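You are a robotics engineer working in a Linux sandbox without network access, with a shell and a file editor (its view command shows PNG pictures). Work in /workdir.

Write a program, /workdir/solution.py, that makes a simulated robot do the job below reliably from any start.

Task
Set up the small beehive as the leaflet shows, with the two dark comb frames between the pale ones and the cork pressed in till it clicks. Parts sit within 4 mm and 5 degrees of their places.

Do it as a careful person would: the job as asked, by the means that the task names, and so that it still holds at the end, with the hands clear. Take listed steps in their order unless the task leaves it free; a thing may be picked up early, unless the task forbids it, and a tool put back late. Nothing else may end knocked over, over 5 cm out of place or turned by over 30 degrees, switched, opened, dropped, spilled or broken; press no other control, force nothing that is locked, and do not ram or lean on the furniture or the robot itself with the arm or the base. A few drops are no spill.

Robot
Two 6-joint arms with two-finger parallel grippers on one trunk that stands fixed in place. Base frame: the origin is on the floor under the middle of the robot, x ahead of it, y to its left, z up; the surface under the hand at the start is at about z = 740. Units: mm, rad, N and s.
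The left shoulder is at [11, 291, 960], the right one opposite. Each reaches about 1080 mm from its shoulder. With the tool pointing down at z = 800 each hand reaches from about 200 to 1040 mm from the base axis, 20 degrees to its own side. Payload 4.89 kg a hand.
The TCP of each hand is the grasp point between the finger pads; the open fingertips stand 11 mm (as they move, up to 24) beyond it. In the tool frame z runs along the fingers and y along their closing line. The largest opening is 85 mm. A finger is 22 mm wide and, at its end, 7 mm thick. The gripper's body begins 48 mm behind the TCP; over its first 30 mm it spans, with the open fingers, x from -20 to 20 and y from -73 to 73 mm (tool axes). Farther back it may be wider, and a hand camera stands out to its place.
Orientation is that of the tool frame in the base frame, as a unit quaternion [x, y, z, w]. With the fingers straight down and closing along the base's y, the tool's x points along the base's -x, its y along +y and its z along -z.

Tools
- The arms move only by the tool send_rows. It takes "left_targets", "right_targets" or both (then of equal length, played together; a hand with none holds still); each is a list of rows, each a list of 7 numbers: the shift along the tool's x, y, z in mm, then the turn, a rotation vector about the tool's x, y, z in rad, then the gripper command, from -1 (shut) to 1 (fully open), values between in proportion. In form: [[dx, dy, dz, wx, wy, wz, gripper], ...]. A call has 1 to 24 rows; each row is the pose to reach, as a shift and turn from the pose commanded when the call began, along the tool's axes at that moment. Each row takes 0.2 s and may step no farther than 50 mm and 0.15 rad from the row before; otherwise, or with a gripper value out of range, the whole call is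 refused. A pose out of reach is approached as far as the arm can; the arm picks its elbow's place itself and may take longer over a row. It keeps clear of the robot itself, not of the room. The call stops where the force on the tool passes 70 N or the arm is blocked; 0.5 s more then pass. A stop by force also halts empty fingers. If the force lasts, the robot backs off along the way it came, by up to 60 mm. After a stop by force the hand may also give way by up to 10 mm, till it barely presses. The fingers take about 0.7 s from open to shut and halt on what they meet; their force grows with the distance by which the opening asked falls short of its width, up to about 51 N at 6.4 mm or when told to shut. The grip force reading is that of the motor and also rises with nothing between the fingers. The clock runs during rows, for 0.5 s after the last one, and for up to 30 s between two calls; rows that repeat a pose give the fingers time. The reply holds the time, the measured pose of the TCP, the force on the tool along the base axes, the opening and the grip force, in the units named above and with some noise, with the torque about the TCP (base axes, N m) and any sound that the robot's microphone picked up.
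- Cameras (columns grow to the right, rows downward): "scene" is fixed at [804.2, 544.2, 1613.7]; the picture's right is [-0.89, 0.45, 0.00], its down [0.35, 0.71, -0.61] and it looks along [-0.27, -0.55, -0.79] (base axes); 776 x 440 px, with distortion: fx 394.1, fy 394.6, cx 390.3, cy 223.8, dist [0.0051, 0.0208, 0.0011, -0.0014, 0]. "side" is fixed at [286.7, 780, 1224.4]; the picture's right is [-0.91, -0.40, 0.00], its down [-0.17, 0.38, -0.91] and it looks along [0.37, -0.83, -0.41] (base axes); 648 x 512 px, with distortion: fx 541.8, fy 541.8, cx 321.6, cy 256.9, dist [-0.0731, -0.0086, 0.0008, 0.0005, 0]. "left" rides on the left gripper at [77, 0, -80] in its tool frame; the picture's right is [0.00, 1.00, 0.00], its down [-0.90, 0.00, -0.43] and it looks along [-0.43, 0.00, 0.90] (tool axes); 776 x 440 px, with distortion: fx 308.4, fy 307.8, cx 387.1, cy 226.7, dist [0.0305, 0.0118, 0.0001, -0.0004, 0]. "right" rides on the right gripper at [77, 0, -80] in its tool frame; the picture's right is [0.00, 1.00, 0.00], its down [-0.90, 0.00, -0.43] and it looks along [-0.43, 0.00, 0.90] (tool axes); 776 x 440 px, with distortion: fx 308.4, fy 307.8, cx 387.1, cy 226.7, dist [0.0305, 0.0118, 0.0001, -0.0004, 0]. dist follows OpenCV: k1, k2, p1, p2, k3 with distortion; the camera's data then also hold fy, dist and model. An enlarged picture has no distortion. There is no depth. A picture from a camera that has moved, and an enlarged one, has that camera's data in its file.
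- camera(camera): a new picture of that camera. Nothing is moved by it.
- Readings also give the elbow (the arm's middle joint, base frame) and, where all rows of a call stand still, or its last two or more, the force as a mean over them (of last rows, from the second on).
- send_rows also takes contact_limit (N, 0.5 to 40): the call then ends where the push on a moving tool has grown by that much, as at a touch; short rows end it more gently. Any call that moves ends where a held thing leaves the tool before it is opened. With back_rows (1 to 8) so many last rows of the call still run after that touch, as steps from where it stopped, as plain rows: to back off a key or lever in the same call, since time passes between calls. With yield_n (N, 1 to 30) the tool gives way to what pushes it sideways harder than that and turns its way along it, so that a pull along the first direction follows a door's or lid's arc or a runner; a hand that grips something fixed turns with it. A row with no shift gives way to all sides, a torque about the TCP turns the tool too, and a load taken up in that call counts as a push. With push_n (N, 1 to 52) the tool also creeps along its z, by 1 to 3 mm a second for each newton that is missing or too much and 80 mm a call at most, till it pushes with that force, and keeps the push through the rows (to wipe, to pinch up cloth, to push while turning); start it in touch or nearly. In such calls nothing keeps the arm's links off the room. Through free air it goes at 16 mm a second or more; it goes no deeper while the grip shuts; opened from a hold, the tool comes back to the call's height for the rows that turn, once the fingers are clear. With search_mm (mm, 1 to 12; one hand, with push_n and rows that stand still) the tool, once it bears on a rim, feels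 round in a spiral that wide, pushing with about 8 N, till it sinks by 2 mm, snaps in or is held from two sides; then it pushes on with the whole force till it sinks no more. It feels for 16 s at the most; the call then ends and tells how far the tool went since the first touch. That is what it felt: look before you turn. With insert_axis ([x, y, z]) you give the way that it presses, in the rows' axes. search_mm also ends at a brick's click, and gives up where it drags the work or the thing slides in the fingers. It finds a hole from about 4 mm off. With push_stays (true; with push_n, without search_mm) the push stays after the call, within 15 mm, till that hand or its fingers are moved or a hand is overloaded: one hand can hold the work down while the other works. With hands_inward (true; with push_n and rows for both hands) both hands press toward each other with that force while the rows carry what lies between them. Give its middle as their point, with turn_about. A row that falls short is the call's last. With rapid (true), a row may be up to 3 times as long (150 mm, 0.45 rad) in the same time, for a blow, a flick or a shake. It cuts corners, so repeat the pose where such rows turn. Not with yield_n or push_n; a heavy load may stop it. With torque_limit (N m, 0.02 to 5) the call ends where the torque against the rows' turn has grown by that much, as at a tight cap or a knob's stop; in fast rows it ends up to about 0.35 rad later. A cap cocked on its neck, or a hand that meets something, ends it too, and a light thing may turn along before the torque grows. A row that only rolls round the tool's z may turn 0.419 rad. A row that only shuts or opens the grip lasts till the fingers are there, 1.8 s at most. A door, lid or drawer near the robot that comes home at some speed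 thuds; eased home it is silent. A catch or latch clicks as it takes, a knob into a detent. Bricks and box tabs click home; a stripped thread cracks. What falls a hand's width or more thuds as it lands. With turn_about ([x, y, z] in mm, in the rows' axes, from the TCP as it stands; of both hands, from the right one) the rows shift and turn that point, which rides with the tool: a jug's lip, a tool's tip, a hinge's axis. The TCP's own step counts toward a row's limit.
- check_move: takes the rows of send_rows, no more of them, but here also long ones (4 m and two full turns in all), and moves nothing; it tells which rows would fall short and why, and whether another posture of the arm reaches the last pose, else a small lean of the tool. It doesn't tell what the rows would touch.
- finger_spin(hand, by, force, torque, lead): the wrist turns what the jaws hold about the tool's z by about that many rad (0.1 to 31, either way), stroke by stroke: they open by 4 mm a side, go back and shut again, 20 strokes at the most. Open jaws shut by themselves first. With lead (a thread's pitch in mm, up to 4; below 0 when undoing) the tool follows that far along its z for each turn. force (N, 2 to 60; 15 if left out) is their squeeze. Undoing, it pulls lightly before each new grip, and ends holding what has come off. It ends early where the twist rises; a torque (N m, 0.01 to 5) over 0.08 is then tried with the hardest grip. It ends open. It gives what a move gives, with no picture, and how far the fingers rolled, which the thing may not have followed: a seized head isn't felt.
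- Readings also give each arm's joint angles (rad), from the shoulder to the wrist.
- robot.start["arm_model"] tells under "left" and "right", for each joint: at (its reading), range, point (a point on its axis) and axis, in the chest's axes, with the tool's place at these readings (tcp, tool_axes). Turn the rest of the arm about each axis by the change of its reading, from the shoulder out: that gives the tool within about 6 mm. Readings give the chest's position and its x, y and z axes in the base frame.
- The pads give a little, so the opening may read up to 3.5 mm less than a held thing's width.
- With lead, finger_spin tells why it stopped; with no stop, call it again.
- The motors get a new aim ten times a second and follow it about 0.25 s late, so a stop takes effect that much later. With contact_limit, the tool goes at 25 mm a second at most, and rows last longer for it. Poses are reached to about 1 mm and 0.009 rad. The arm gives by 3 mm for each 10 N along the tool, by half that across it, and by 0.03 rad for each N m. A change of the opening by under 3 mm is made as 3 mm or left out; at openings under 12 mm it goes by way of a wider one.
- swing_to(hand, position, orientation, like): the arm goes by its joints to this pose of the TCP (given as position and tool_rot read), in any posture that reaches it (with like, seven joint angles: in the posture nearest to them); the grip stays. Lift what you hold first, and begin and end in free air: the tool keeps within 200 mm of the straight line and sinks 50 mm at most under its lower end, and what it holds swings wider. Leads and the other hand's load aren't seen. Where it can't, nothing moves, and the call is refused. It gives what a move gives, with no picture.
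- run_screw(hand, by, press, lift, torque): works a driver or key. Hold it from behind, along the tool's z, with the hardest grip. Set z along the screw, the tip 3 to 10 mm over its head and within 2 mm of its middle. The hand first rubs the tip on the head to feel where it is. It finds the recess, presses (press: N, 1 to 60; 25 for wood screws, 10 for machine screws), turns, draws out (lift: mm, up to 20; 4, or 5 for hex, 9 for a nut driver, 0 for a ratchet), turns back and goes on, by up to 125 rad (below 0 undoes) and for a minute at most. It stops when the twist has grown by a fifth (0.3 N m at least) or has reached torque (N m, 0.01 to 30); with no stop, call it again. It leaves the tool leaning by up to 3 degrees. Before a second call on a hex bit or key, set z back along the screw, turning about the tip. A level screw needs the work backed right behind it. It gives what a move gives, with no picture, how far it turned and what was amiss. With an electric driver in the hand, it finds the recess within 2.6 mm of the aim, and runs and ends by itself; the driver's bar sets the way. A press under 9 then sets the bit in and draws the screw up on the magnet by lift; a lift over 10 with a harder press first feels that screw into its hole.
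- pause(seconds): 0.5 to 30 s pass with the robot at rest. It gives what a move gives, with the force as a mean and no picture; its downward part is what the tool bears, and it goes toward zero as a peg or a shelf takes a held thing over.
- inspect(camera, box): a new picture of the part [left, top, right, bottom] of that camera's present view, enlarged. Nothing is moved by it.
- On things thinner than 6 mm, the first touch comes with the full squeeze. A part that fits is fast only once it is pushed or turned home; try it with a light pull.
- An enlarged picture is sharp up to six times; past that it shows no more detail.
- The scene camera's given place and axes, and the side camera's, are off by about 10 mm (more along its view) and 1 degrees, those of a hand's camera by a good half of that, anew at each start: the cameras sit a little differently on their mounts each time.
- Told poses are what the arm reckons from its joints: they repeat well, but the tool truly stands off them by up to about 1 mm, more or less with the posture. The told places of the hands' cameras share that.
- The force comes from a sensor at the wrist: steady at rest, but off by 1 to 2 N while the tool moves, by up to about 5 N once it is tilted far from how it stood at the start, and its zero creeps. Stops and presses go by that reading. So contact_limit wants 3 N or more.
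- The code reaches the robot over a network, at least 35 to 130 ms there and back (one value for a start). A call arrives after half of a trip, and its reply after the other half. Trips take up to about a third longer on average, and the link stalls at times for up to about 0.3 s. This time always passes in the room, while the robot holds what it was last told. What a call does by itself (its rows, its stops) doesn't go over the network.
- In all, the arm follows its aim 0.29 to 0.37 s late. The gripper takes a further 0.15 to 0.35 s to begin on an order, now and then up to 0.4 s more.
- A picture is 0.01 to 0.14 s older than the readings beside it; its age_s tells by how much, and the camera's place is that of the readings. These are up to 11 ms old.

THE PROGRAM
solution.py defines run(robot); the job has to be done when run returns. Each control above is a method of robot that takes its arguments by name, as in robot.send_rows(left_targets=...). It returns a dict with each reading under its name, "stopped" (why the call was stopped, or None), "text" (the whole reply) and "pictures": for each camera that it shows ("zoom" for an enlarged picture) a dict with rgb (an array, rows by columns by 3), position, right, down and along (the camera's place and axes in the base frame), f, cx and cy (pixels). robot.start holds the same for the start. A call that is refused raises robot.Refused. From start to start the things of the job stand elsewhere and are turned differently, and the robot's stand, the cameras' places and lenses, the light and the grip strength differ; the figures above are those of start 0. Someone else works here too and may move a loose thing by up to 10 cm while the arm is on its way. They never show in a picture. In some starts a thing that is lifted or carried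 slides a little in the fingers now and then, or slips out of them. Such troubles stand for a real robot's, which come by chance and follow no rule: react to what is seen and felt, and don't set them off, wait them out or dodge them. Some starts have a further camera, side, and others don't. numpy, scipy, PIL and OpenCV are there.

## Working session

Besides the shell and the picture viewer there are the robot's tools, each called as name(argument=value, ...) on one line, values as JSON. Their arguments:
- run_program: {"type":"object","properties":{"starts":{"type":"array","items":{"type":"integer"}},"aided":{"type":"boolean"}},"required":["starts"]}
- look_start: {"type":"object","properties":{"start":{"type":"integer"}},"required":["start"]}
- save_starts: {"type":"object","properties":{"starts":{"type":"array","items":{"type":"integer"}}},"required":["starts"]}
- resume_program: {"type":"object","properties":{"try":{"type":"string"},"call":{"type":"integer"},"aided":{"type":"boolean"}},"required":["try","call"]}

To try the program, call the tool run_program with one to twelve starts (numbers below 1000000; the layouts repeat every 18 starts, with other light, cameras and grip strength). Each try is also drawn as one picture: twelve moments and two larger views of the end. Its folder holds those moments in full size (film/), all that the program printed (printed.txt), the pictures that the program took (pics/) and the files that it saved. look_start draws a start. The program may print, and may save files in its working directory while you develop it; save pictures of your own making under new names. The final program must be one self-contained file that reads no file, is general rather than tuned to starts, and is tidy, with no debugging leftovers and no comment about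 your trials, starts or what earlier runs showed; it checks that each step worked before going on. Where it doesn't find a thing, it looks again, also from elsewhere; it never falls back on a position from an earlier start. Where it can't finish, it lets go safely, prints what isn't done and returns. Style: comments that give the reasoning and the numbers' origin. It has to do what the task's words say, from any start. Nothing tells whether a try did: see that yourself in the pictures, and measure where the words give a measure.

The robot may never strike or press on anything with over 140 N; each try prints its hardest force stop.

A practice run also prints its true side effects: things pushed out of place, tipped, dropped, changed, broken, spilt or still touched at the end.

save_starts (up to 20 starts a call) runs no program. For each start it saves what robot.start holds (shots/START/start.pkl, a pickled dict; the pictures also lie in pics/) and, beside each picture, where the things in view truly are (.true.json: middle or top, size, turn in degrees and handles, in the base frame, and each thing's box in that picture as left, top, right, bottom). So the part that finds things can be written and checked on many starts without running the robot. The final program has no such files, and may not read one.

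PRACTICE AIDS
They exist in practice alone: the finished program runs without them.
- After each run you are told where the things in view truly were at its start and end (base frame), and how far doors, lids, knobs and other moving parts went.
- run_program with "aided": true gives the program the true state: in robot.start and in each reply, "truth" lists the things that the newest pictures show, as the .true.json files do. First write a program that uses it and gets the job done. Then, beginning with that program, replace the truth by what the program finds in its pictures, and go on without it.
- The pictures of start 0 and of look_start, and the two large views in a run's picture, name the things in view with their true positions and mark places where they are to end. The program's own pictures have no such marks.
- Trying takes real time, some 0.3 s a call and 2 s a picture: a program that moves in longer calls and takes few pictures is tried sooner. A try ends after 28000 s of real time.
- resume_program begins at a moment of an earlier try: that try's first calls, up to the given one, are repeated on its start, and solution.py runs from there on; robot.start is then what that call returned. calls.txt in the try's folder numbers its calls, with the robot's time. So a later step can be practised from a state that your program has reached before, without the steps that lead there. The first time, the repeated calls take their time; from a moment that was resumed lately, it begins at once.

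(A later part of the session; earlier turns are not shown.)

```bash
cd /workdir && cat src/50_scene.py src/55_parts.py
```

```text
# ---------------------------------------------------------------------------
# The scene: where things are, and how an arm gets about among them.
# ---------------------------------------------------------------------------

class Thing:
    """Something on the table. `rests` are the poses about the origin that it may be found in.
    It is `astray` if it has to be looked for, and `fallen` if it was then found lying anyhow."""

    def __init__(self, name, model, rests=()):
        self.name, self.rests = name, rests
        self.model, self.usual_model, self.fallen_model = model, model, FALLEN.get(model, model)
        self.surface = surface_points(model.solids)
        self.pose, self.astray, self.fallen = None, False, False

    @property
    def middle(self):
        return place(self.pose, self.model.middle)


def levelled(pose):
    """The pose of a thing that stands on the table, without the small tilt of a fit."""
    return shift(*pose[:2, 3], TABLE_Z) @ turn(z=heading(pose))


def over(spot, yaw):
    """The tool's pose that has a spot in the middle of its picture, clear of the fingers."""
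    return spot @ upright(0, 0, 190, yaw) @ shift(x=50)


# Places to look from, as (x, y, yaw in degrees) for the left hand; the right one mirrors them.
# From 410 mm up, a strip of 400 x 1000 mm is in view before the fingers, so the first two
# span an arm's half of the table.
LOOKOUTS = ((600, 470, -90), (600, 150, -90), (470, 300, 0), (700, 350, 0), (620, 250, 90),
            (720, 100, 130))
# Here an arm waits for the other, which may have to reach across to all the things on its side.
PARKING = (450, 660, -60)
LOOKOUT_Z = 1150.0
# Steps aside (tool axes) that show a spot from directions some 40 degrees apart.
TRIANGLE = ((0, -130), (110, 0), (0, 130))
# A right fit finds over 80 % of the outline in sight, a wrong one seldom 70 %.
GOOD_FIT = 0.75


class Scene:
    def __init__(self, robot):
        self.arms = left, right = Arm(robot, 'left'), Arm(robot, 'right')
        left.partner, right.partner = right, left
        self.box = Thing('hive box', BOX, spins())
        self.leaflet = Thing('leaflet', LEAFLET, [shift(z=TABLE_Z) @ turn(z=a * DEG)
                                                  for a in range(-130, -49, 8)])
        self.stand = Thing('stand', STAND, spins(through=180))
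        self.rack = Thing('rack', RACK)
        self.things, self.table = [self.box, self.leaflet, self.stand, self.rack], None

    def others(self, thing):
        return [(t.model, t.pose) for t in self.things if t.pose is not None and t is not thing]

    # Finding things

    def search(self, thing, view, guesses=None, freedom=STANDING):
        """The best sound fit of the thing in a picture, away from all that is known already."""
        others, table = self.others(thing), table_top([view])

        def allowed(points):
            free = table.distance(points) < 10
            if thing is self.leaflet:
                return free & (points[:, 0] > self.box.pose[0, 3])
            for model, pose in others:
                local = place(inv(pose), points)
                if model is not RACK and model is not LEAFLET:
                    free &= ((local < model.low - 5) | (local > model.high + 5))[:, :2].any(1)
            return free

        if guesses is None:
            guesses = [pose for _, pose in colour_search(view, thing.model, thing.rests, allowed)]
        if thing.model in (BOX, GATE):
            # Their outlines look much alike from either end.
            guesses += [about_middle(thing.model, g, turn(z=np.pi)) for g in guesses]
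        fits = [Fit([view], thing.model, guess, freedom, others=others) for guess in guesses]
        # The leaflet's foot is a mere strip, which slides along itself unless both ends show.
        cover = 0.7 if thing is self.leaflet else 0.45
        fits = [fit for fit in fits if fit.quality > GOOD_FIT and fit.cover > cover
                and allowed(place(fit.pose, thing.model.middle)[None])[0]]
        return max(fits, key=lambda fit: fit.quality * fit.cover, default=None)

    def finds(self, thing, views, guesses=None):
        """The thing's fits in several pictures, best first."""
        fits = filter(None, (self.search(thing, view, guesses) for view in views))
        return sorted(fits, key=lambda fit: -fit.quality * fit.cover)

    def locate(self, thing, views):
        """Take the best find in one of the pictures that the others bear out."""
        for find in self.finds(thing, views):
            # From farther than 620 mm, edges are too often lost in the blur.
            middle = place(find.pose, thing.model.middle)
            near = [v for v in views if v is find.edges[0].view or norm(v.eye - middle) < 620]
            fit = Fit(near, thing.model, find.pose, STANDING, None, self.others(thing), 6)
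            if fit.quality > GOOD_FIT - 0.15:
                thing.pose = fit.pose
                return True
        return False

    def locate_anyhow(self, thing, views, guesses=()):
        """Find a thing in any attitude: roughly in these pictures, then from close by."""
        model, others = thing.fallen_model, self.others(thing)
        fit, amiss = fit_anyhow(views, model, others, self.table, guesses)
        if fit.quality > 0.35 and amiss < 6:
            close = list(islice(self.circle(shift(*place(fit.pose, model.middle))), 3))
            fit, amiss = fit_anyhow(close or views, model, others, self.table, [fit.pose])
            # Among other things and in their shade, a right fit may find only half its outline.
            if fit.quality > 0.47 and fit.cover > 0.25 and amiss < 3.5:
                thing.model, thing.pose, thing.fallen = model, fit.pose, True
        return thing.pose is not None

    def refit(self, thing, view, freedom=STANDING, about=None, reaches=(6, 10, 24)):
        """Update a known pose from a picture; gives the fit, if the thing was seen.

        Under half its outline, right where it was, is enough to confirm it: an edge is easily
        lost against a like colour, the more so in a heap. A far reach can land on a neighbour's
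        edge, so it is tried only in doubt, and has to do clearly better.
        """
        def fit(sigma, reach):
            found = Fit([view], thing.model, thing.pose, sigma, about, self.others(thing), reach)
            return found.quality * (found.support >= 20), found

        quality, best = fit(np.minimum(freedom, NEARBY), 4)
        for reach in reaches:
            if quality < 0.92 and not thing.fallen:
                farther = fit(freedom, reach)
                if farther[0] > max(0.55, quality + (0.04 if farther[0] > GOOD_FIT else 0.2)):
                    quality, best = farther
        if quality <= (0.3 if thing.fallen else 0.45):
            return None
        thing.pose = best.pose
        return best

    def lookout(self, arm, spot):
        x, y, yaw = spot
        return upright(x, arm.sign * y, LOOKOUT_Z, arm.sign * yaw * DEG)

    def look_from(self, arm, poses):
        """Pictures from one pose after the other, for as long as the caller wants more."""
        for pose in poses:
            if self.rate(arm, [pose], FULLY_OPEN) > -np.inf and not arm.held:
                arm.opening = FULLY_OPEN
                self.go(arm, pose)
                yield arm.look()

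    def look_around(self, arms):
        for spot, arm in product(LOOKOUTS, arms):
            yield from self.look_from(arm, [self.lookout(arm, spot)])

    def hover(self, spot, yaws):
        """Bring one hand after the other over a spot (a level pose), the handiest first, and look."""
        options = [(arm, [over(spot, yaw)]) for arm, yaw in product(self.arms, yaws)]
        for arm, poses in sorted(options, key=lambda option: -self.rate(*option, FULLY_OPEN)):
            yield from ((arm, view) for view in self.look_from(arm, poses))

    def circle(self, spot):
        """Three pictures of a spot, from far enough apart to tell depth. More come from behind."""
        def merit(option):
            arm, poses = option
            eyes = [(pose @ arm.camera)[:3, 3] for pose in poses]
            hidden = [any(model.hides(place(inv(at), spot[None, :3, 3]), place(inv(at), eye))[0]
                          for model, at in self.others(None)) for eye in eyes]
            return self.rate(arm, poses, FULLY_OPEN) - sum(hidden)

        options = [(arm, [over(spot, yaw) @ shift(*aside) for aside in TRIANGLE])
                   for arm, yaw in product(self.arms, np.arange(8) * np.pi / 4) if not arm.held]
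        options.sort(key=merit, reverse=True)
        yield from self.look_from(*options[0])
        yield from self.look_from(*next(
            option for option in options if gap(option[1][1], options[0][1][1])[1] > 2))

    def calibrate(self, arm, far_view):
        """Find how the arm's camera truly sits, from pictures of the box.

        The wrist rolls through half a turn between three close pictures, so a wrong mount would
        show the box in three places. Two of them face the long walls, which tells the entrance
        side. The far picture adds the camera's turn about the tool's axis.
        """
        box = levelled(self.box.pose)
        poses = [over(box @ shift(z=RIM_Z), a * np.pi / 2) for a in range(4)]
        middle = min((0, 2), key=lambda a: abs(Posture(arm, poses[a]).roll))
        views = []
        for pose in sorted([poses[middle - 1], poses[middle], poses[middle + 1]],
                           key=lambda pose: Posture(arm, pose).roll):
            # Half a turn may end just past the wrist's stop.
            excess = max(0, abs(Posture(arm, pose).roll) - ROLL_RANGE + 0.25)
            self.go(arm, pose @ turn(z=arm.sign * np.sign(Posture(arm, pose).roll) * excess))
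            views.append(arm.look())

        def white_found(fits):
            return sum(e.colours.tolist().count('white') for fit in fits for e in fit.edges)

        fits = max(([Fit([view], BOX, box @ turn(z=twist), FREE, reach=24) for view in views]
                    for twist in (0, np.pi)), key=white_found)
        if min(fit.quality for fit in fits) < 0.6:
            raise Setback('the box was not where it had been seen')
        box = levelled(fits[1].pose)
        far = Fit([far_view], BOX, box, FREE, reach=16)
        edges = [fit.edges[0] for fit in fits + [far] if fit.quality > 0.6]

        def misfit(x):
            return np.concatenate([e.misfit(box @ motion(x[6:]), e.view.told @ motion(x[:6]))
                                   for e in edges])

        # The mount is told to about 6 mm, 10 mm along its view, and 0.6 degrees.
        x, sigma = np.zeros(12), np.r_[6, 6, 10, [0.012] * 3, 50, 50, 0.3, 0.002, 0.002, 0.5]
        for scale in (8, 2, 0.6):
            x = solve(misfit, x, sigma, scale)
        if np.percentile(abs(misfit(x)), 80) > 0.8:
            raise Setback('the pictures of the box disagree')
        arm.mount, self.box.pose = motion(x[:6]), box @ motion(x[6:])
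        return views

    # Getting about

    def clearance(self, arm, pose, opening, ignore=()):
        """The least distance from the wrist, the hand and what it holds to the things and to
        the other hand, up to 40 mm. Either arm may be in `ignore`, like a thing."""
        points, wrist = place(pose, hand_points(round(opening))), Posture(arm, pose).wrist
        least = min(40, wrist[:, 2].min() - WRIST_RADIUS - TABLE_Z)
        if arm.held and arm.held not in ignore:
            held = place(pose @ arm.grasp, arm.held.surface)
            points, least = np.vstack([points, held]), min(least, held[:, 2].min() - TABLE_Z)
        obstacles = [(t.model, t.pose) for t in self.things
                     if t.pose is not None and t is not arm.held and t not in ignore]
        if arm.partner not in ignore:
            obstacles.append((whole_hand(round(arm.partner.width)), arm.partner.pose))
        for model, at in obstacles:
            back = inv(at)
            local = place(back, points)
            local = local[((local > model.low - least) & (local < model.high + least)).all(1)]
            least = min(least, model.distance(local).min(initial=least),
                        model.distance(place(back, wrist)).min() - WRIST_RADIUS)
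        return least

    def rate(self, arm, poses, opening=None, ignore=()):
        """How well an arm suits these poses: 0.35 rad to its limits are plenty, and so are 15 mm
        round the hand, if its `opening` is given; beyond that, less winding and reaching is better."""
        postures = [Posture(arm, pose) for pose in poses]
        spare, clear = min(p.spare for p in postures), 15
        if spare < 0.08:
            return -np.inf
        for pose in poses if opening is not None else ():
            clear = min(clear, self.clearance(arm, pose, opening, [arm.partner, *ignore]))
            if clear < 1:
                return -np.inf
        effort = sum(abs(p.roll) + p.wrist[0, 1] * -arm.sign / 200 for p in postures) / len(poses)
        return min(spare / 0.35, 1) + np.log(clear / 15) / 2 - 0.1 * effort

    def route_clearance(self, arm, stops, enough):
        """The least clearance along a route; it ends early at one that isn't `enough`."""
        least = 40.0
        for start, end in zip([arm.pose] + stops, stops):
            line = Line(arm, start, end, wound=True)
            for share in np.linspace(0, 1, int(line.rows * 1.5) + 2)[1:]:
                pose = line.at(share)
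                if Posture(arm, pose).spare < 0:
                    return -np.inf
                least = min(least, self.clearance(arm, pose, arm.opening))
                if least <= enough:
                    return least
        return least

    def go(self, arm, end, alone=True):
        """Move to a pose by the most direct route that keeps 30 mm from all things, or as much
        as its ends do. The other arm is parked first, unless the two work together."""
        if alone:
            self.park(arm.partner)
        wanted = min(32, *(self.clearance(arm, p, arm.opening) for p in (arm.pose, end))) - 2
        routes = [[end]]
        for inward, z in product((0, 80, 200), (900, 950, 1000, 1050, 1110, 1180)):
            over = [shift(-inward * (p[0, 3] > 600), 0, max(0, z - p[2, 3])) @ p
                    for p in (arm.pose, end)]
            routes.append(over + [end])
        best, clearest = None, min(2, wanted)
        for route in routes:
            clear = self.route_clearance(arm, route, clearest)
            if clear > clearest:
                best, clearest = route, clear
            if clear >= wanted:
                best = route
                break
        if best is None:
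            raise Setback(f'no clear way for the {arm.side} arm')
        for stop in best:
            if gap(arm.pose, stop)[0] > 2 or gap(arm.pose, stop)[1] > DEG:
                arm.move(stop, wound=True)

    def park(self, arm):
        if gap(arm.pose, self.lookout(arm, PARKING))[0] > 10:
            self.go(arm, self.lookout(arm, PARKING), alone=False)


# ---------------------------------------------------------------------------
# The parts: how each is gripped, and where it goes.
# ---------------------------------------------------------------------------

X, Y, Z = np.eye(3)


class Grip:
    """A way to hold a part where it is `width` wide: the tool's pose in the part's frame. The
    fingers come with `room` mm on each side; `drawback` counts against it when one is chosen."""

    def __init__(self, pose, width, room, drawback):
        self.pose, self.width, self.opening, self.drawback = pose, width, width + 2 * room, drawback


def pinches(spots, width, way, across, depths=(0,), swings=(0,), cants=(0,), rooms=(9,), drawback=0):
    """The grips that come along `way` and close along `across`, with the camera on either side.

    They are swung about the closing line and canted against it (degrees), and the fingertips
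    end one of `depths` beyond one of `spots`. In each list, the first is liked best.
    """
    attitude, grips = np.eye(4), []
    attitude[:3, :3] = np.array([np.cross(across, way), across, way]).T
    for spot, depth, swing, cant, room, roll in product(spots, depths, swings, cants, rooms, (0, np.pi)):
        pose = (shift(*spot) @ attitude @ turn(y=swing * DEG) @ turn(x=cant * DEG) @ turn(z=roll)
                @ shift(z=depth - fingertips(width)))
        amiss = norm(np.subtract(spot, spots[0])) / 4 + depths[0] - depth + 2 * abs(cant) + rooms[0] - room
        grips.append(Grip(pose, width, room, drawback + amiss / 40))
    return grips


def both_ways(*values):
    return [0] + [side * value for value in values for side in (1, -1)]


def all_round(step):
    """Closing lines across a round part."""
    return [np.array([np.cos(a), np.sin(a), 0]) for a in np.arange(0, 180, step) * DEG]


class Part(Thing):
    """A thing to be built in, at one of its `seats` (box frame), which are alike but for a turn.

    It is put in with one of `grips`, or with one of `odd_grips` if it has fallen or stands in
    a corner. `first_grips` only serve to pick it up and pass it to the other hand. With
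    `presses`, the fingertips stand on it, to draw it over the table.
    It is lined up at each of `checks`, heights above the seat that lie a few mm over an edge on
    which it could catch, and is carried to `entry` (box axes) from the first of them.
    The fingertips go no lower than `finger_floor` (box frame).
    """

    def __init__(self, name, model, rests, seat, checks, grips, odd_grips, first_grips=(),
                 presses=(), turns=2, entry=(0, 0, 30), finger_floor=0.0):
        super().__init__(name, model, rests)
        self.grips, self.odd_grips, self.first_grips = grips, odd_grips, first_grips
        self.presses, self.checks, self.finger_floor = presses, checks, finger_floor
        self.entry = shift(*entry) @ shift(z=checks[0])
        self.seats = [seat @ turn(z=2 * np.pi * k / turns) for k in range(turns)]
        self.seat, self.home, self.done = None, None, False

    def admits(self, grip):
        """Whether the open hand keeps clear of the part itself."""
        hand, points = whole_hand(round(grip.opening)), hand_points(round(grip.opening))
        return min(self.model.distance(place(grip.pose, points)).min(),
                   hand.distance(place(inv(grip.pose), self.surface)).min()) > 1


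def frame_part(name, model, notch_x):
    # The grip is 18 mm deep, as a part may slide in it; deeper, the fingers get too thick for
    # the 14 mm between two frames. Only 7 mm lie between the first notch's frame and the liner:
    # that frame is let go when the fingertips are 1 mm over the liner, and sinks the last bit.
    by_bar = pinches([(0, 0, 74)], 22, -Z, X)
    askew = pinches([(0, y, 86) for y in both_ways(20)], 22, -Z, X, (10, 4), both_ways(20), rooms=(9, 2))
    # Lying flat, it offers only the ends of its bar; on edge, whichever side is up.
    first = []
    for side, face in product((-1, 1), repeat=2):
        first += pinches([(0, side * y, 86) for y in (72, 76)], 12, face * X, Z, (7, 2),
                         both_ways(20, 40), both_ways(10), (9, 3))
    for side in (-1, 1):
        first += pinches([(0, side * 60, 86)], 22, -side * Y, X, (8,), both_ways(30, 50), rooms=(9, 3))
        first += pinches([(0, side * 52, z) for z in (40, 10)], 21, -side * Y, X, (10,),
                         both_ways(25, 50), rooms=(9, 3))
    first += pinches([(0, y, 7) for y in both_ways(35)], 21, Z, X, (10,), both_ways(35, 55), rooms=(9, 3))
    seat_z = NOTCH_Z - 80
    return Part(name, model, spins(shift(z=RACK_HANG_Z), 180, 10), shift(notch_x, 0, seat_z),
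                (RIM_Z - seat_z + 8, RIM_Z - NOTCH_Z + 3), by_bar, askew, first,
                finger_floor=LEDGE_Z + 1 if notch_x == NOTCH_X[0] else 0)


def feeder_part():
    # Lying on its side, its bar is reached through the mouth by a leaning hand; the less that
    # leans, the less of the 22 mm fingers gets in. They keep 2 mm from the walls, 38 mm apart.
    slanting = []
    for swing, side in product((25, 33, 41, 49, 57, 65), (-1, 1)):
        sin, cos = np.sin(swing * DEG), np.cos(swing * DEG)
        up = 19 - 13 / cos
        slanting += pinches([(side * up, 0, 100)], 12, -Z, Y, [(16.5 + up - 11 * cos) / sin],
                            [side * swing], rooms=(9, 3), drawback=swing / 60)
    outside = pinches([(0, 0, 10)], 42, Z, X, (12,), both_ways(35, 55))
    for side in (-1, 1):
        outside += pinches([(0, side * 53, z) for z in (50, 20)], 43, -side * Y, X, (12,),
                           both_ways(25, 50), rooms=(9, 3))
    presses = [grip for side, width in product((-1, 1), (85, 60)) for grip in pinches(
        [(side * 22, 0, 50)], width, -side * X, Y, (-2,), rooms=(0,), drawback=(85 - width) / 50)]
    return Part('feeder', FEEDER, spins(through=180), shift(BAY_X, 0, FLOOR_Z),
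                (RIM_Z - FLOOR_Z + 10, LEDGE_Z - FLOOR_Z + 3),
                pinches([(0, 0, 76)], 12, -Z, Y), slanting, outside, presses)


def gate_part():
    # The hand leans away from the wall. Its camera sees the guides only from the knob's side.
    by_knob = pinches([(0, -17, 69)], 22, -Z, X, swings=(12,))
    by_knob[0].drawback = 1
    knob_up = pinches([(0, -19, 78)], 22, -Z, X, (7, 4), (30, 45, 60, 90), both_ways(8), (9, 3))
    # It mostly lies on its knob, 74.5 degrees from upright. Then only its back can be got at, and
    # that has to go against the box: one hand picks it up by the edges, the other takes the knob.
    first = pinches([(0, -2, z) for z in (38, 30, 46)], 40, -Z, X, (9, 6, 2.5),
                    np.arange(-48.5, -310, -13), both_ways(3, 8), (9, 3))
    for side in (-1, 1):
        first += pinches([(side * 10, -2, 35)], 4, -side * X, Y, (6,), both_ways(25, 50), rooms=(9, 4))
    return Part('gate', GATE, spins(shift(y=42, z=3.5) @ turn(x=74.5 * DEG)),
                shift(GUIDES_X, WALL_Y - 0.3, FLOOR_Z), (GUIDES_TOP_Z - FLOOR_Z + 4,),
                by_knob, knob_up, first, turns=1, entry=(0, -20, 15))


def board_part():
    # Gripped along its length, the board lets the camera look past its edge at the rim.
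    by_collar = pinches([(0, 0, 9.5)], 44, -Z, X)
    askew = [grip for across in all_round(30)
             for grip in pinches([(0, 0, 17)], 44, -Z, across, (7, 3), both_ways(20), rooms=(9, 3))]
    by_edge = [grip for inward, far in ((X, 94), (-X, 94), (Y, 62), (-Y, 62))
               for grip in pinches([4 * Z - far * inward], 8, inward, Z, (15, 8), both_ways(25, 50))]
    return Part('crown board', BOARD, spins(through=180), shift(z=LEDGE_Z), (RIM_Z - LEDGE_Z + 4,),
                by_collar, askew, by_edge)


def cork_part():
    by_head = [grip for across in all_round(45) for grip in pinches([(0, 0, 8)], 34, -Z, across)]
    slanting = [grip for across in all_round(15)
                for grip in pinches([(0, 0, 19)], 34, -Z, across, (6,), both_ways(35, 50, 70), rooms=(9, 3))]
    by_shank = [grip for across in all_round(30)
                for grip in pinches([(0, 0, 3)], 26, Z, across, (2,), both_ways(35), rooms=(9, 3))]
    return Part('cork', CORK, spins(through=1), shift(z=LEDGE_Z + 12), (16,),
                by_head, slanting, by_shank, turns=8, finger_floor=LEDGE_Z + 24 + 1)


def roof_part():
    askew = pinches([(x, 0, 82) for x in both_ways(25)], 18, -Z, Y, (10, 6), both_ways(25, 45))
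    return Part('roof', ROOF, spins(through=180), shift(z=108), (RIM_Z - 108 + 6,),
                pinches([(0, 0, 70)], 18, -Z, Y), askew)


def parts():
    """The parts in the leaflet's order."""
    return [frame_part('first pale frame', PALE_FRAME, NOTCH_X[0]),
            frame_part('second pale frame', PALE_FRAME, NOTCH_X[3]),
            frame_part('first dark frame', DARK_FRAME, NOTCH_X[1]),
            frame_part('second dark frame', DARK_FRAME, NOTCH_X[2]),
            feeder_part(), gate_part(), board_part(), cork_part(), roof_part()]
```

```bash
cd /workdir && sed -n 1,360p src/60_task.py
```

```text
# ---------------------------------------------------------------------------
# The job.
# ---------------------------------------------------------------------------

# How freely a held part may sit, along the tool's axes: the pads fix its y and two of its
# turns, but it may slide along them and swing about the closing line.
IN_HAND = np.array([8, 0.7, 8, 0.006, 0.15, 0.01])
# The two arms and their cameras agree on a part's place to about 2 mm and a degree.
PASSED_ON = np.array([3, 3, 3, 0.02, 0.02, 0.02])
# A part is first looked at from this far back, where the fingers don't hide it.
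STAND_OFF = 110.0
# The hands meet this high, in the middle, and this far in from the table's near edge.
MEETING_Z, MEETING_IN = 1000.0, 170.0
# Where a part catches, it is tried again so far aside (box axes); the play is 1 mm.
NUDGES = ((0, 0), (0, 0), (0, 1), (0, -1), (1, 0), (-1, 0))
# Where a part hides the box, it is first held so far aside and up (box axes) for a look.
GLANCES = [(0, 0, 0)] + [(far * np.cos(a), far * np.sin(a), 20) for far in (50, 110, 190)
                         for a in np.arange(8) * np.pi / 4]
# Things are known to about 1 mm and the arm is true to 1 mm, so this clearance is scant.
TIGHT = 3.0
ATTEMPTS = 8
# Leaning farther, the hand's body meets the table before its fingers reach a part on it.
MOST_LEAN = 68 * DEG
# Where room for a part is looked for, from where it is.
AROUND = [(0, 0)] + [(far * np.cos(a), far * np.sin(a)) for far in (30, 50, 80, 120, 170, 230, 300, 380)
                     for a in np.arange(16) * np.pi / 8]
# Under the fingertips a part turns only while it slides: by 30 degrees in 40 mm at the most.
HAUL_STEP = np.array([40, 40, 30 * DEG])
ALONG_X = (-np.pi / 2, np.pi / 2)  # the yaws at which the fingers close along a spot's x


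def best_of(options, trouble):
    """The option, given as (score, ...), with the highest score."""
    score, *best = max(options, key=lambda option: option[0], default=[-np.inf])
    if score == -np.inf:
        raise Setback(trouble)
    return best


@contextmanager
def supposed(thing, pose):
    """Plan for a while as if a thing were at another pose."""
    real, thing.pose = thing.pose, pose
    try:
        yield
    finally:
        thing.pose = real


def meetings(spot, giver, first, second):
    """Poses of a part at which the two hands on it form a V, each on its own side."""
    a, b = -first.pose[:3, 2], -second.pose[:3, 2]
    if abs(a @ b) > 0.9:
        return []
    up, across = (a + b) / norm(a + b), giver.sign * (a - b) / norm(a - b)
    attitude = np.eye(4)
    attitude[:3, :3] = np.cross(across, up), across, up
    return [spot @ turn(z=yaw * DEG) @ turn(x=tilt * DEG) @ attitude @ shift(*-second.pose[:3, 3])
            for yaw, tilt in product(both_ways(30), both_ways(15))]


class Job(Scene):
    def __init__(self, robot):
        super().__init__(robot)
        self.parts = parts()
        self.things += self.parts
        self.pale, self.dark, self.frames = self.parts[:2], self.parts[2:4], self.parts[:4]
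        self.feeder, self.gate, self.board, self.cork, self.roof = self.parts[4:]

    # Taking stock

    def survey(self):
        """Calibrate both cameras, and find all things."""
        views = []
        for arm in self.arms:
            own = []
            for view in self.look_around([arm]):
                own.append(view)
                # Before the calibration the table may seem 8 mm and half a degree off.
                fit = self.search(self.box, view, freedom=np.array([50, 50, 8, 0.01, 0.01, 0.5]))
                if fit and len(own) > 1:
                    self.box.pose = fit.pose
                    own += self.calibrate(arm, view)
                    break
            else:
                raise Setback(f'the {arm.side} hand does not find the box')
            for view in own:
                view.pose = view.told @ arm.mount
            views += own
        self.table = table_top(views)
        # The large and plain things come first, as they may hide or mimic the others.
        wanted = (self.roof, self.feeder, self.leaflet, self.rack, self.board, self.gate,
                  self.stand, self.cork)
        for batch in chain([views], ([view] for view in self.look_around(self.arms))):
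            for thing in wanted:
                if thing.pose is None:
                    self.find_rack(batch) if thing is self.rack else self.locate(thing, batch)
                # The gate is so light and lopsided that it may lie anyhow.
                if thing is self.gate and thing.pose is None and batch is views:
                    self.locate_anyhow(thing, views)
            if all(thing.pose is not None for thing in wanted):
                return
        if self.rack.pose is None:
            raise Setback('the frames are not to be found')

    def find_rack(self, views):
        """The frames are hard to tell from the rack's wood but from straight above. A dark one
        shows where to look."""
        for find in self.finds(self.dark[0], views)[:3]:
            spot = levelled(find.pose) @ shift(z=RACK_HANG_Z + DARK_FRAME.high[2])
            for _, view in islice(self.hover(spot, ALONG_X), 2):
                if self.read_rack(view, find.pose):
                    return

    def read_rack(self, view, dark_guess):
        """Find the four slots in a row, about a dark frame, that hold two frames of each kind."""
        dark = max((Fit([view], DARK_FRAME, dark_guess, STANDING, reach=r) for r in (6, 10, 24)),
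                   key=lambda fit: fit.quality)
        slots = {k: dark.pose @ shift(RACK_PITCH * k) for k in range(-3, 4)}
        quality = {(k, model): Fit([view], model, slots[k], NEARBY / 2, reach=4).quality
                   for k, model in product(slots, (PALE_FRAME, DARK_FRAME))}
        worst, row = max((min(quality[k, frame.model] for k, frame in zip(row, self.frames)), row)
                         for first in range(-3, 1) for row in permutations(range(first, first + 4)))
        if dark.quality < GOOD_FIT or worst < 0.55:
            return False
        for k, frame in zip(row, self.frames):
            frame.pose = slots[k]
        self.rack.pose = levelled(dark.pose @ shift(RACK_PITCH * np.mean(row)))
        return True

    def see_box(self, view, reaches=(6, 10, 24)):
        """Measure the box anew, as far as it is in sight."""
        seen = self.refit(self.box, view, reaches=reaches)
        if not seen and view.shows(BOX, self.box.pose, self.others(self.box))[1].sum() > 30:
            self.box.astray = bool(reaches)
            raise Setback('the box is not where it was')
        self.follow_box()

    def follow_box(self):
        for part in self.parts:
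            if part.done:
                part.pose = self.box.pose @ part.seat

    def box_sight(self, arm, part, pose, grip):
        """How well the camera would see the box past a part that is held at `pose`, from 0 to 1.
        It takes edges both along and across the box to place it; 12 points of each are ample."""
        others = [(t.model, pose if t is part else t.pose) for t in self.things
                  if t is part or (t.pose is not None and t is not self.box)]
        index, outline, _ = arm.foresee(pose @ grip.pose, grip.width).shows(BOX, self.box.pose, others)
        return min(1, abs(BOX.tangents[index[outline], :2]).sum(0).min() / 12)

    # Planning

    def takings(self, part, arm, grips):
        """The ways for an arm to pick a part up where it lies, as (score, grip); the plain grips
        and the upright hands come first."""
        leans = [np.arccos(np.clip(-part.pose[2, :3] @ grip.pose[:3, 2], -1, 1)) for grip in grips]
        for lean, grip in sorted(zip(leans, grips), key=lambda way: way[0] / 3 + way[1].drawback):
            pick = part.pose @ grip.pose
            # The arm is true to about 1 mm, so the fingertips stay 2 mm over the table.
            if (lean < MOST_LEAN and place(pick, hand_points(grip.width))[:, 2].min() > TABLE_Z + 2
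                    and part.admits(grip)):
                poses = [pick @ shift(z=-back) for back in (0, 20, 50, STAND_OFF)]
                poses += [shift(z=up) @ pick for up in (40, part.model.high[2] + 50)]
                score = self.rate(arm, poses, grip.opening, [part]) - lean / 3 - grip.drawback
                if score > -np.inf:
                    yield score, grip

    def least_height(self, part, tool, opening):
        """How high a tool has to stay over this pose, for the fingers to keep off their floor."""
        return part.finger_floor - place(inv(self.box.pose) @ tool, hand_points(round(opening)))[:, 2].min()

    def putting(self, part, arm, grip):
        """The seat that suits this arm and grip best, as (score, seat)."""
        options = []
        for seat in part.seats:
            put, above = self.box.pose @ seat @ grip.pose, self.box.pose @ part.entry @ seat
            # The usual grips are known to fit, though with next to no room.
            put = shift(z=max(0, self.least_height(part, put, grip.width) + 1)) @ put
            score = min(self.rate(arm, [put], None if grip in part.grips else grip.width + 4, [part]),
                        self.rate(arm, [above @ grip.pose], grip.width, [part]))
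            if score > -np.inf:
                options.append((score + self.box_sight(arm, part, above, grip) / 2, seat))
        return max(options, key=lambda option: option[0], default=(-np.inf, None))

    def passings(self, part, giver, first):
        """The ways to pass a part on, as (score, the other hand's grip, the part's pose)."""
        options, taker = [], giver.partner
        spot = shift(np.clip(self.table.corners[:, 0].min() + MEETING_IN, 500, 660), 0, MEETING_Z)
        for second in part.grips:
            fingers = place(inv(first.pose) @ second.pose, hand_points(round(second.opening)))
            clear = whole_hand(round(first.width + 7)).distance(fingers).min()
            if clear > 5:
                score = self.putting(part, taker, second)[0] - second.drawback + min(clear / 15, 1)
                for pose in meetings(spot, giver, first, second):
                    taking = [pose @ second.pose @ shift(z=-back) for back in (0, STAND_OFF)]
                    options.append((score + self.rate(giver, [pose @ first.pose], first.width, [part])
                                    + self.rate(taker, taking, second.opening, [part]), second, pose))
        return options

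    def ways(self, part, arm, grips):
        """The pickings from which a part can get to its seat, as (score, arm, grip)."""
        for score, grip in self.takings(part, arm, grips):
            onward = self.passings(part, arm, grip) if grips is part.first_grips else [
                self.putting(part, arm, grip)]
            score += max((way[0] for way in onward), default=-np.inf)
            if score > -np.inf:
                yield score, arm, grip

    def plan(self, part):
        """The arm and the grip to pick a part up with, that suit the whole way best, if any do."""
        for grips in (part.grips, part.odd_grips, part.first_grips):
            options = [way for arm in self.arms for way in islice(self.ways(part, arm, grips), 20)]
            if options:
                return max(options, key=lambda option: option[0])[1:]
        return None

    def room(self, part, plan):
        """The clearance round the hand as it picks a part up."""
        if plan is None:
            return 0
        arm, grip = plan
        return self.clearance(arm, part.pose @ grip.pose, grip.opening, [part, arm.partner])

    def leeway(self, part, pose):
        """How far a part at this pose keeps from all other things. Its middle has to lie 60 mm
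        farther than that from the table's edge."""
        points, middle = place(pose, part.surface), place(pose, part.model.middle)
        least = -self.table.distance(middle) - 60
        for model, at in self.others(part):
            local = place(inv(at), points)
            if ((local > model.low - 40) & (local < model.high + 40)).all(1).any():
                least = min(least, model.distance(local).min())
            corners = place(inv(pose) @ at, model.corners)
            if norm(corners - part.model.middle, axis=1).min() < part.model.radius + 40:
                least = min(least, part.model.distance(corners).min())
        return least

    def free_places(self, part, attitudes, margin):
        """Poses at which a part lies on the table this far from all else, the nearest first."""
        start = part.middle[:2]
        for aside, attitude in product(AROUND, attitudes):
            middle = place(attitude, part.model.middle)
            lowest = place(attitude, part.model.corners)[:, 2].min()
            pose = shift(*(start + aside - middle[:2]), TABLE_Z - lowest) @ attitude
            if self.leeway(part, pose) > margin:
                yield pose

    def settings(self, part, arm, grip, attitude, margin):
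        """The free places at which an arm can set a part down with this grip, the nearest first."""
        attitudes = [turn(z=yaw * DEG) @ attitude for yaw in [*both_ways(30, 60, 90, 120, 150), 180]]
        for pose in self.free_places(part, attitudes, margin):
            with supposed(part, pose):
                reachable = any(self.takings(part, arm, [grip]))
            if reachable:
                yield pose

    def clearing(self, part, blocker):
        """For a part that hems another in: (arm, grip, a pose at which it no longer does)."""
        with supposed(blocker, None):
            plan = self.plan(part)
            if self.room(part, plan) < TIGHT:
                return None
        hand = place(part.pose @ plan[1].pose, hand_points(round(plan[1].opening)))
        taking = self.plan(blocker)
        if taking and taking[1] in blocker.grips:
            for pose in self.settings(blocker, *taking, blocker.pose, 10):
                if blocker.model.distance(place(inv(pose), hand)).min() > 20:
                    return *taking, pose
        return None

    def staging(self, part):
        """For a part that can be picked up but not put in with that grip: (arm, grip, a pose to
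        set it down in for a better one). That is its usual rest, or else as it lies."""
        takings = [(score, arm, grip) for arm in self.arms for score, grip in islice(
            self.takings(part, arm, [*part.grips, *part.odd_grips, *part.first_grips]), 20)]
        for _, arm, grip in sorted(takings, key=lambda taking: -taking[0])[:3]:
            for attitude in (part.rests[0], part.pose):
                if (attitude @ grip.pose)[2, 2] < -np.cos(MOST_LEAN):
                    for pose in islice(self.settings(part, arm, grip, attitude, 20), 0, 60, 4):
                        with supposed(part, pose):
                            if self.room(part, self.plan(part)) > 2 * TIGHT:
                                return arm, grip, pose
        return None

    def within_reach(self, part):
        """Whether some grip gets at a part, with room to spare."""
        return any(self.room(part, (arm, grip)) > 2 * TIGHT for arm in self.arms
                   for _, grip in self.takings(part, arm, [*part.odd_grips, *part.first_grips]))

    def pressings(self, part, start, end):
        """The ways to draw a part from one pose to another, as (score, arm, press)."""
        for arm in self.arms:
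            with supposed(part, start):
                presses = list(self.takings(part, arm, part.presses))
            for score, press in presses:
                score += self.rate(arm, [end @ press.pose], press.opening, [part])
                if score > -np.inf:
                    yield score, arm, press

    def hauling(self, part):
        """The fewest steps that draw a part within reach of a grip, as its poses after each."""
        def pose_at(node):
            x, y, yaw = node * HAUL_STEP
            return about_middle(part.model, part.pose, shift(x, y) @ turn(z=yaw))

        paths, reached = [[np.zeros(3)]], {(0, 0, 0)}
        for path in islice(paths, 400):
            start = pose_at(path[-1])
            # It may lie against something to begin with.
            margin = min(2 * TIGHT, self.leeway(part, start)) - 0.5
            for step in np.array(list(product((0, -1, 1), repeat=3)))[3:]:
                node = path[-1] + step
                key, end = (*node[:2], node[2] % 12), pose_at(node)
                if (key not in reached and all(self.leeway(part, pose_at(path[-1] + step * share)) > margin
                                               for share in (1, 0.5, 0.25))
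                        and any(self.pressings(part, start, end))):
                    reached.add(key)
                    paths.append(path + [node])
                    with supposed(part, end):
                        arrived = self.within_reach(part)
                    if arrived:
                        return [pose_at(node) for node in paths[-1][1:]]
        return []

    # Fetching

    def approach(self, arm, part, grip):
        """Bring the hand to a part, with a look from afar and one from close by."""
        alone = not arm.partner.held
        arm.opening, part.astray = grip.opening, alone
        for back in (STAND_OFF, 35):
            pose = part.pose @ grip.pose @ shift(z=-back)
            self.go(arm, pose, alone) if back == STAND_OFF else arm.move(pose)
            if not alone:
                # In the other hand it can't be far off, even if it doesn't show against the light.
                self.refit(part, arm.look(), PASSED_ON, reaches=(6, 10))
            elif not self.refit(part, arm.look()):
                raise Setback(f'the {part.name} is not where it was')
        arm.move(part.pose @ grip.pose @ shift(z=-28))

    def close_in(self, arm, part, grip):
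        self.approach(arm, part, grip)
        if arm.feel(part.pose @ grip.pose, careful=0, limit=6):
            raise Setback(f'the fingers met something beside the {part.name}')
        arm.take(part, grip.width)
        arm.used, part.astray, part.fallen = grip, False, False
        part.model = part.fallen_model if grip in part.first_grips else part.usual_model

    def lift(self, arm, pose):
        """The pose straight above at which the hand and its part have come free of all things."""
        poses = [shift(z=z) @ pose for z in range(50, 200, 15)]
        poses = [pose for pose in poses if Posture(arm, pose).spare > 0] or poses[:1]
        return next((p for p in poses if self.clearance(arm, p, arm.width) > 25), poses[-1])

    def haul(self, part):
        """Draw a part that lies flat, where no grip gets at it, to a better place."""
        if not any(self.pressings(part, part.pose, part.pose)) or self.within_reach(part):
            return
        for goal in self.hauling(part):
```

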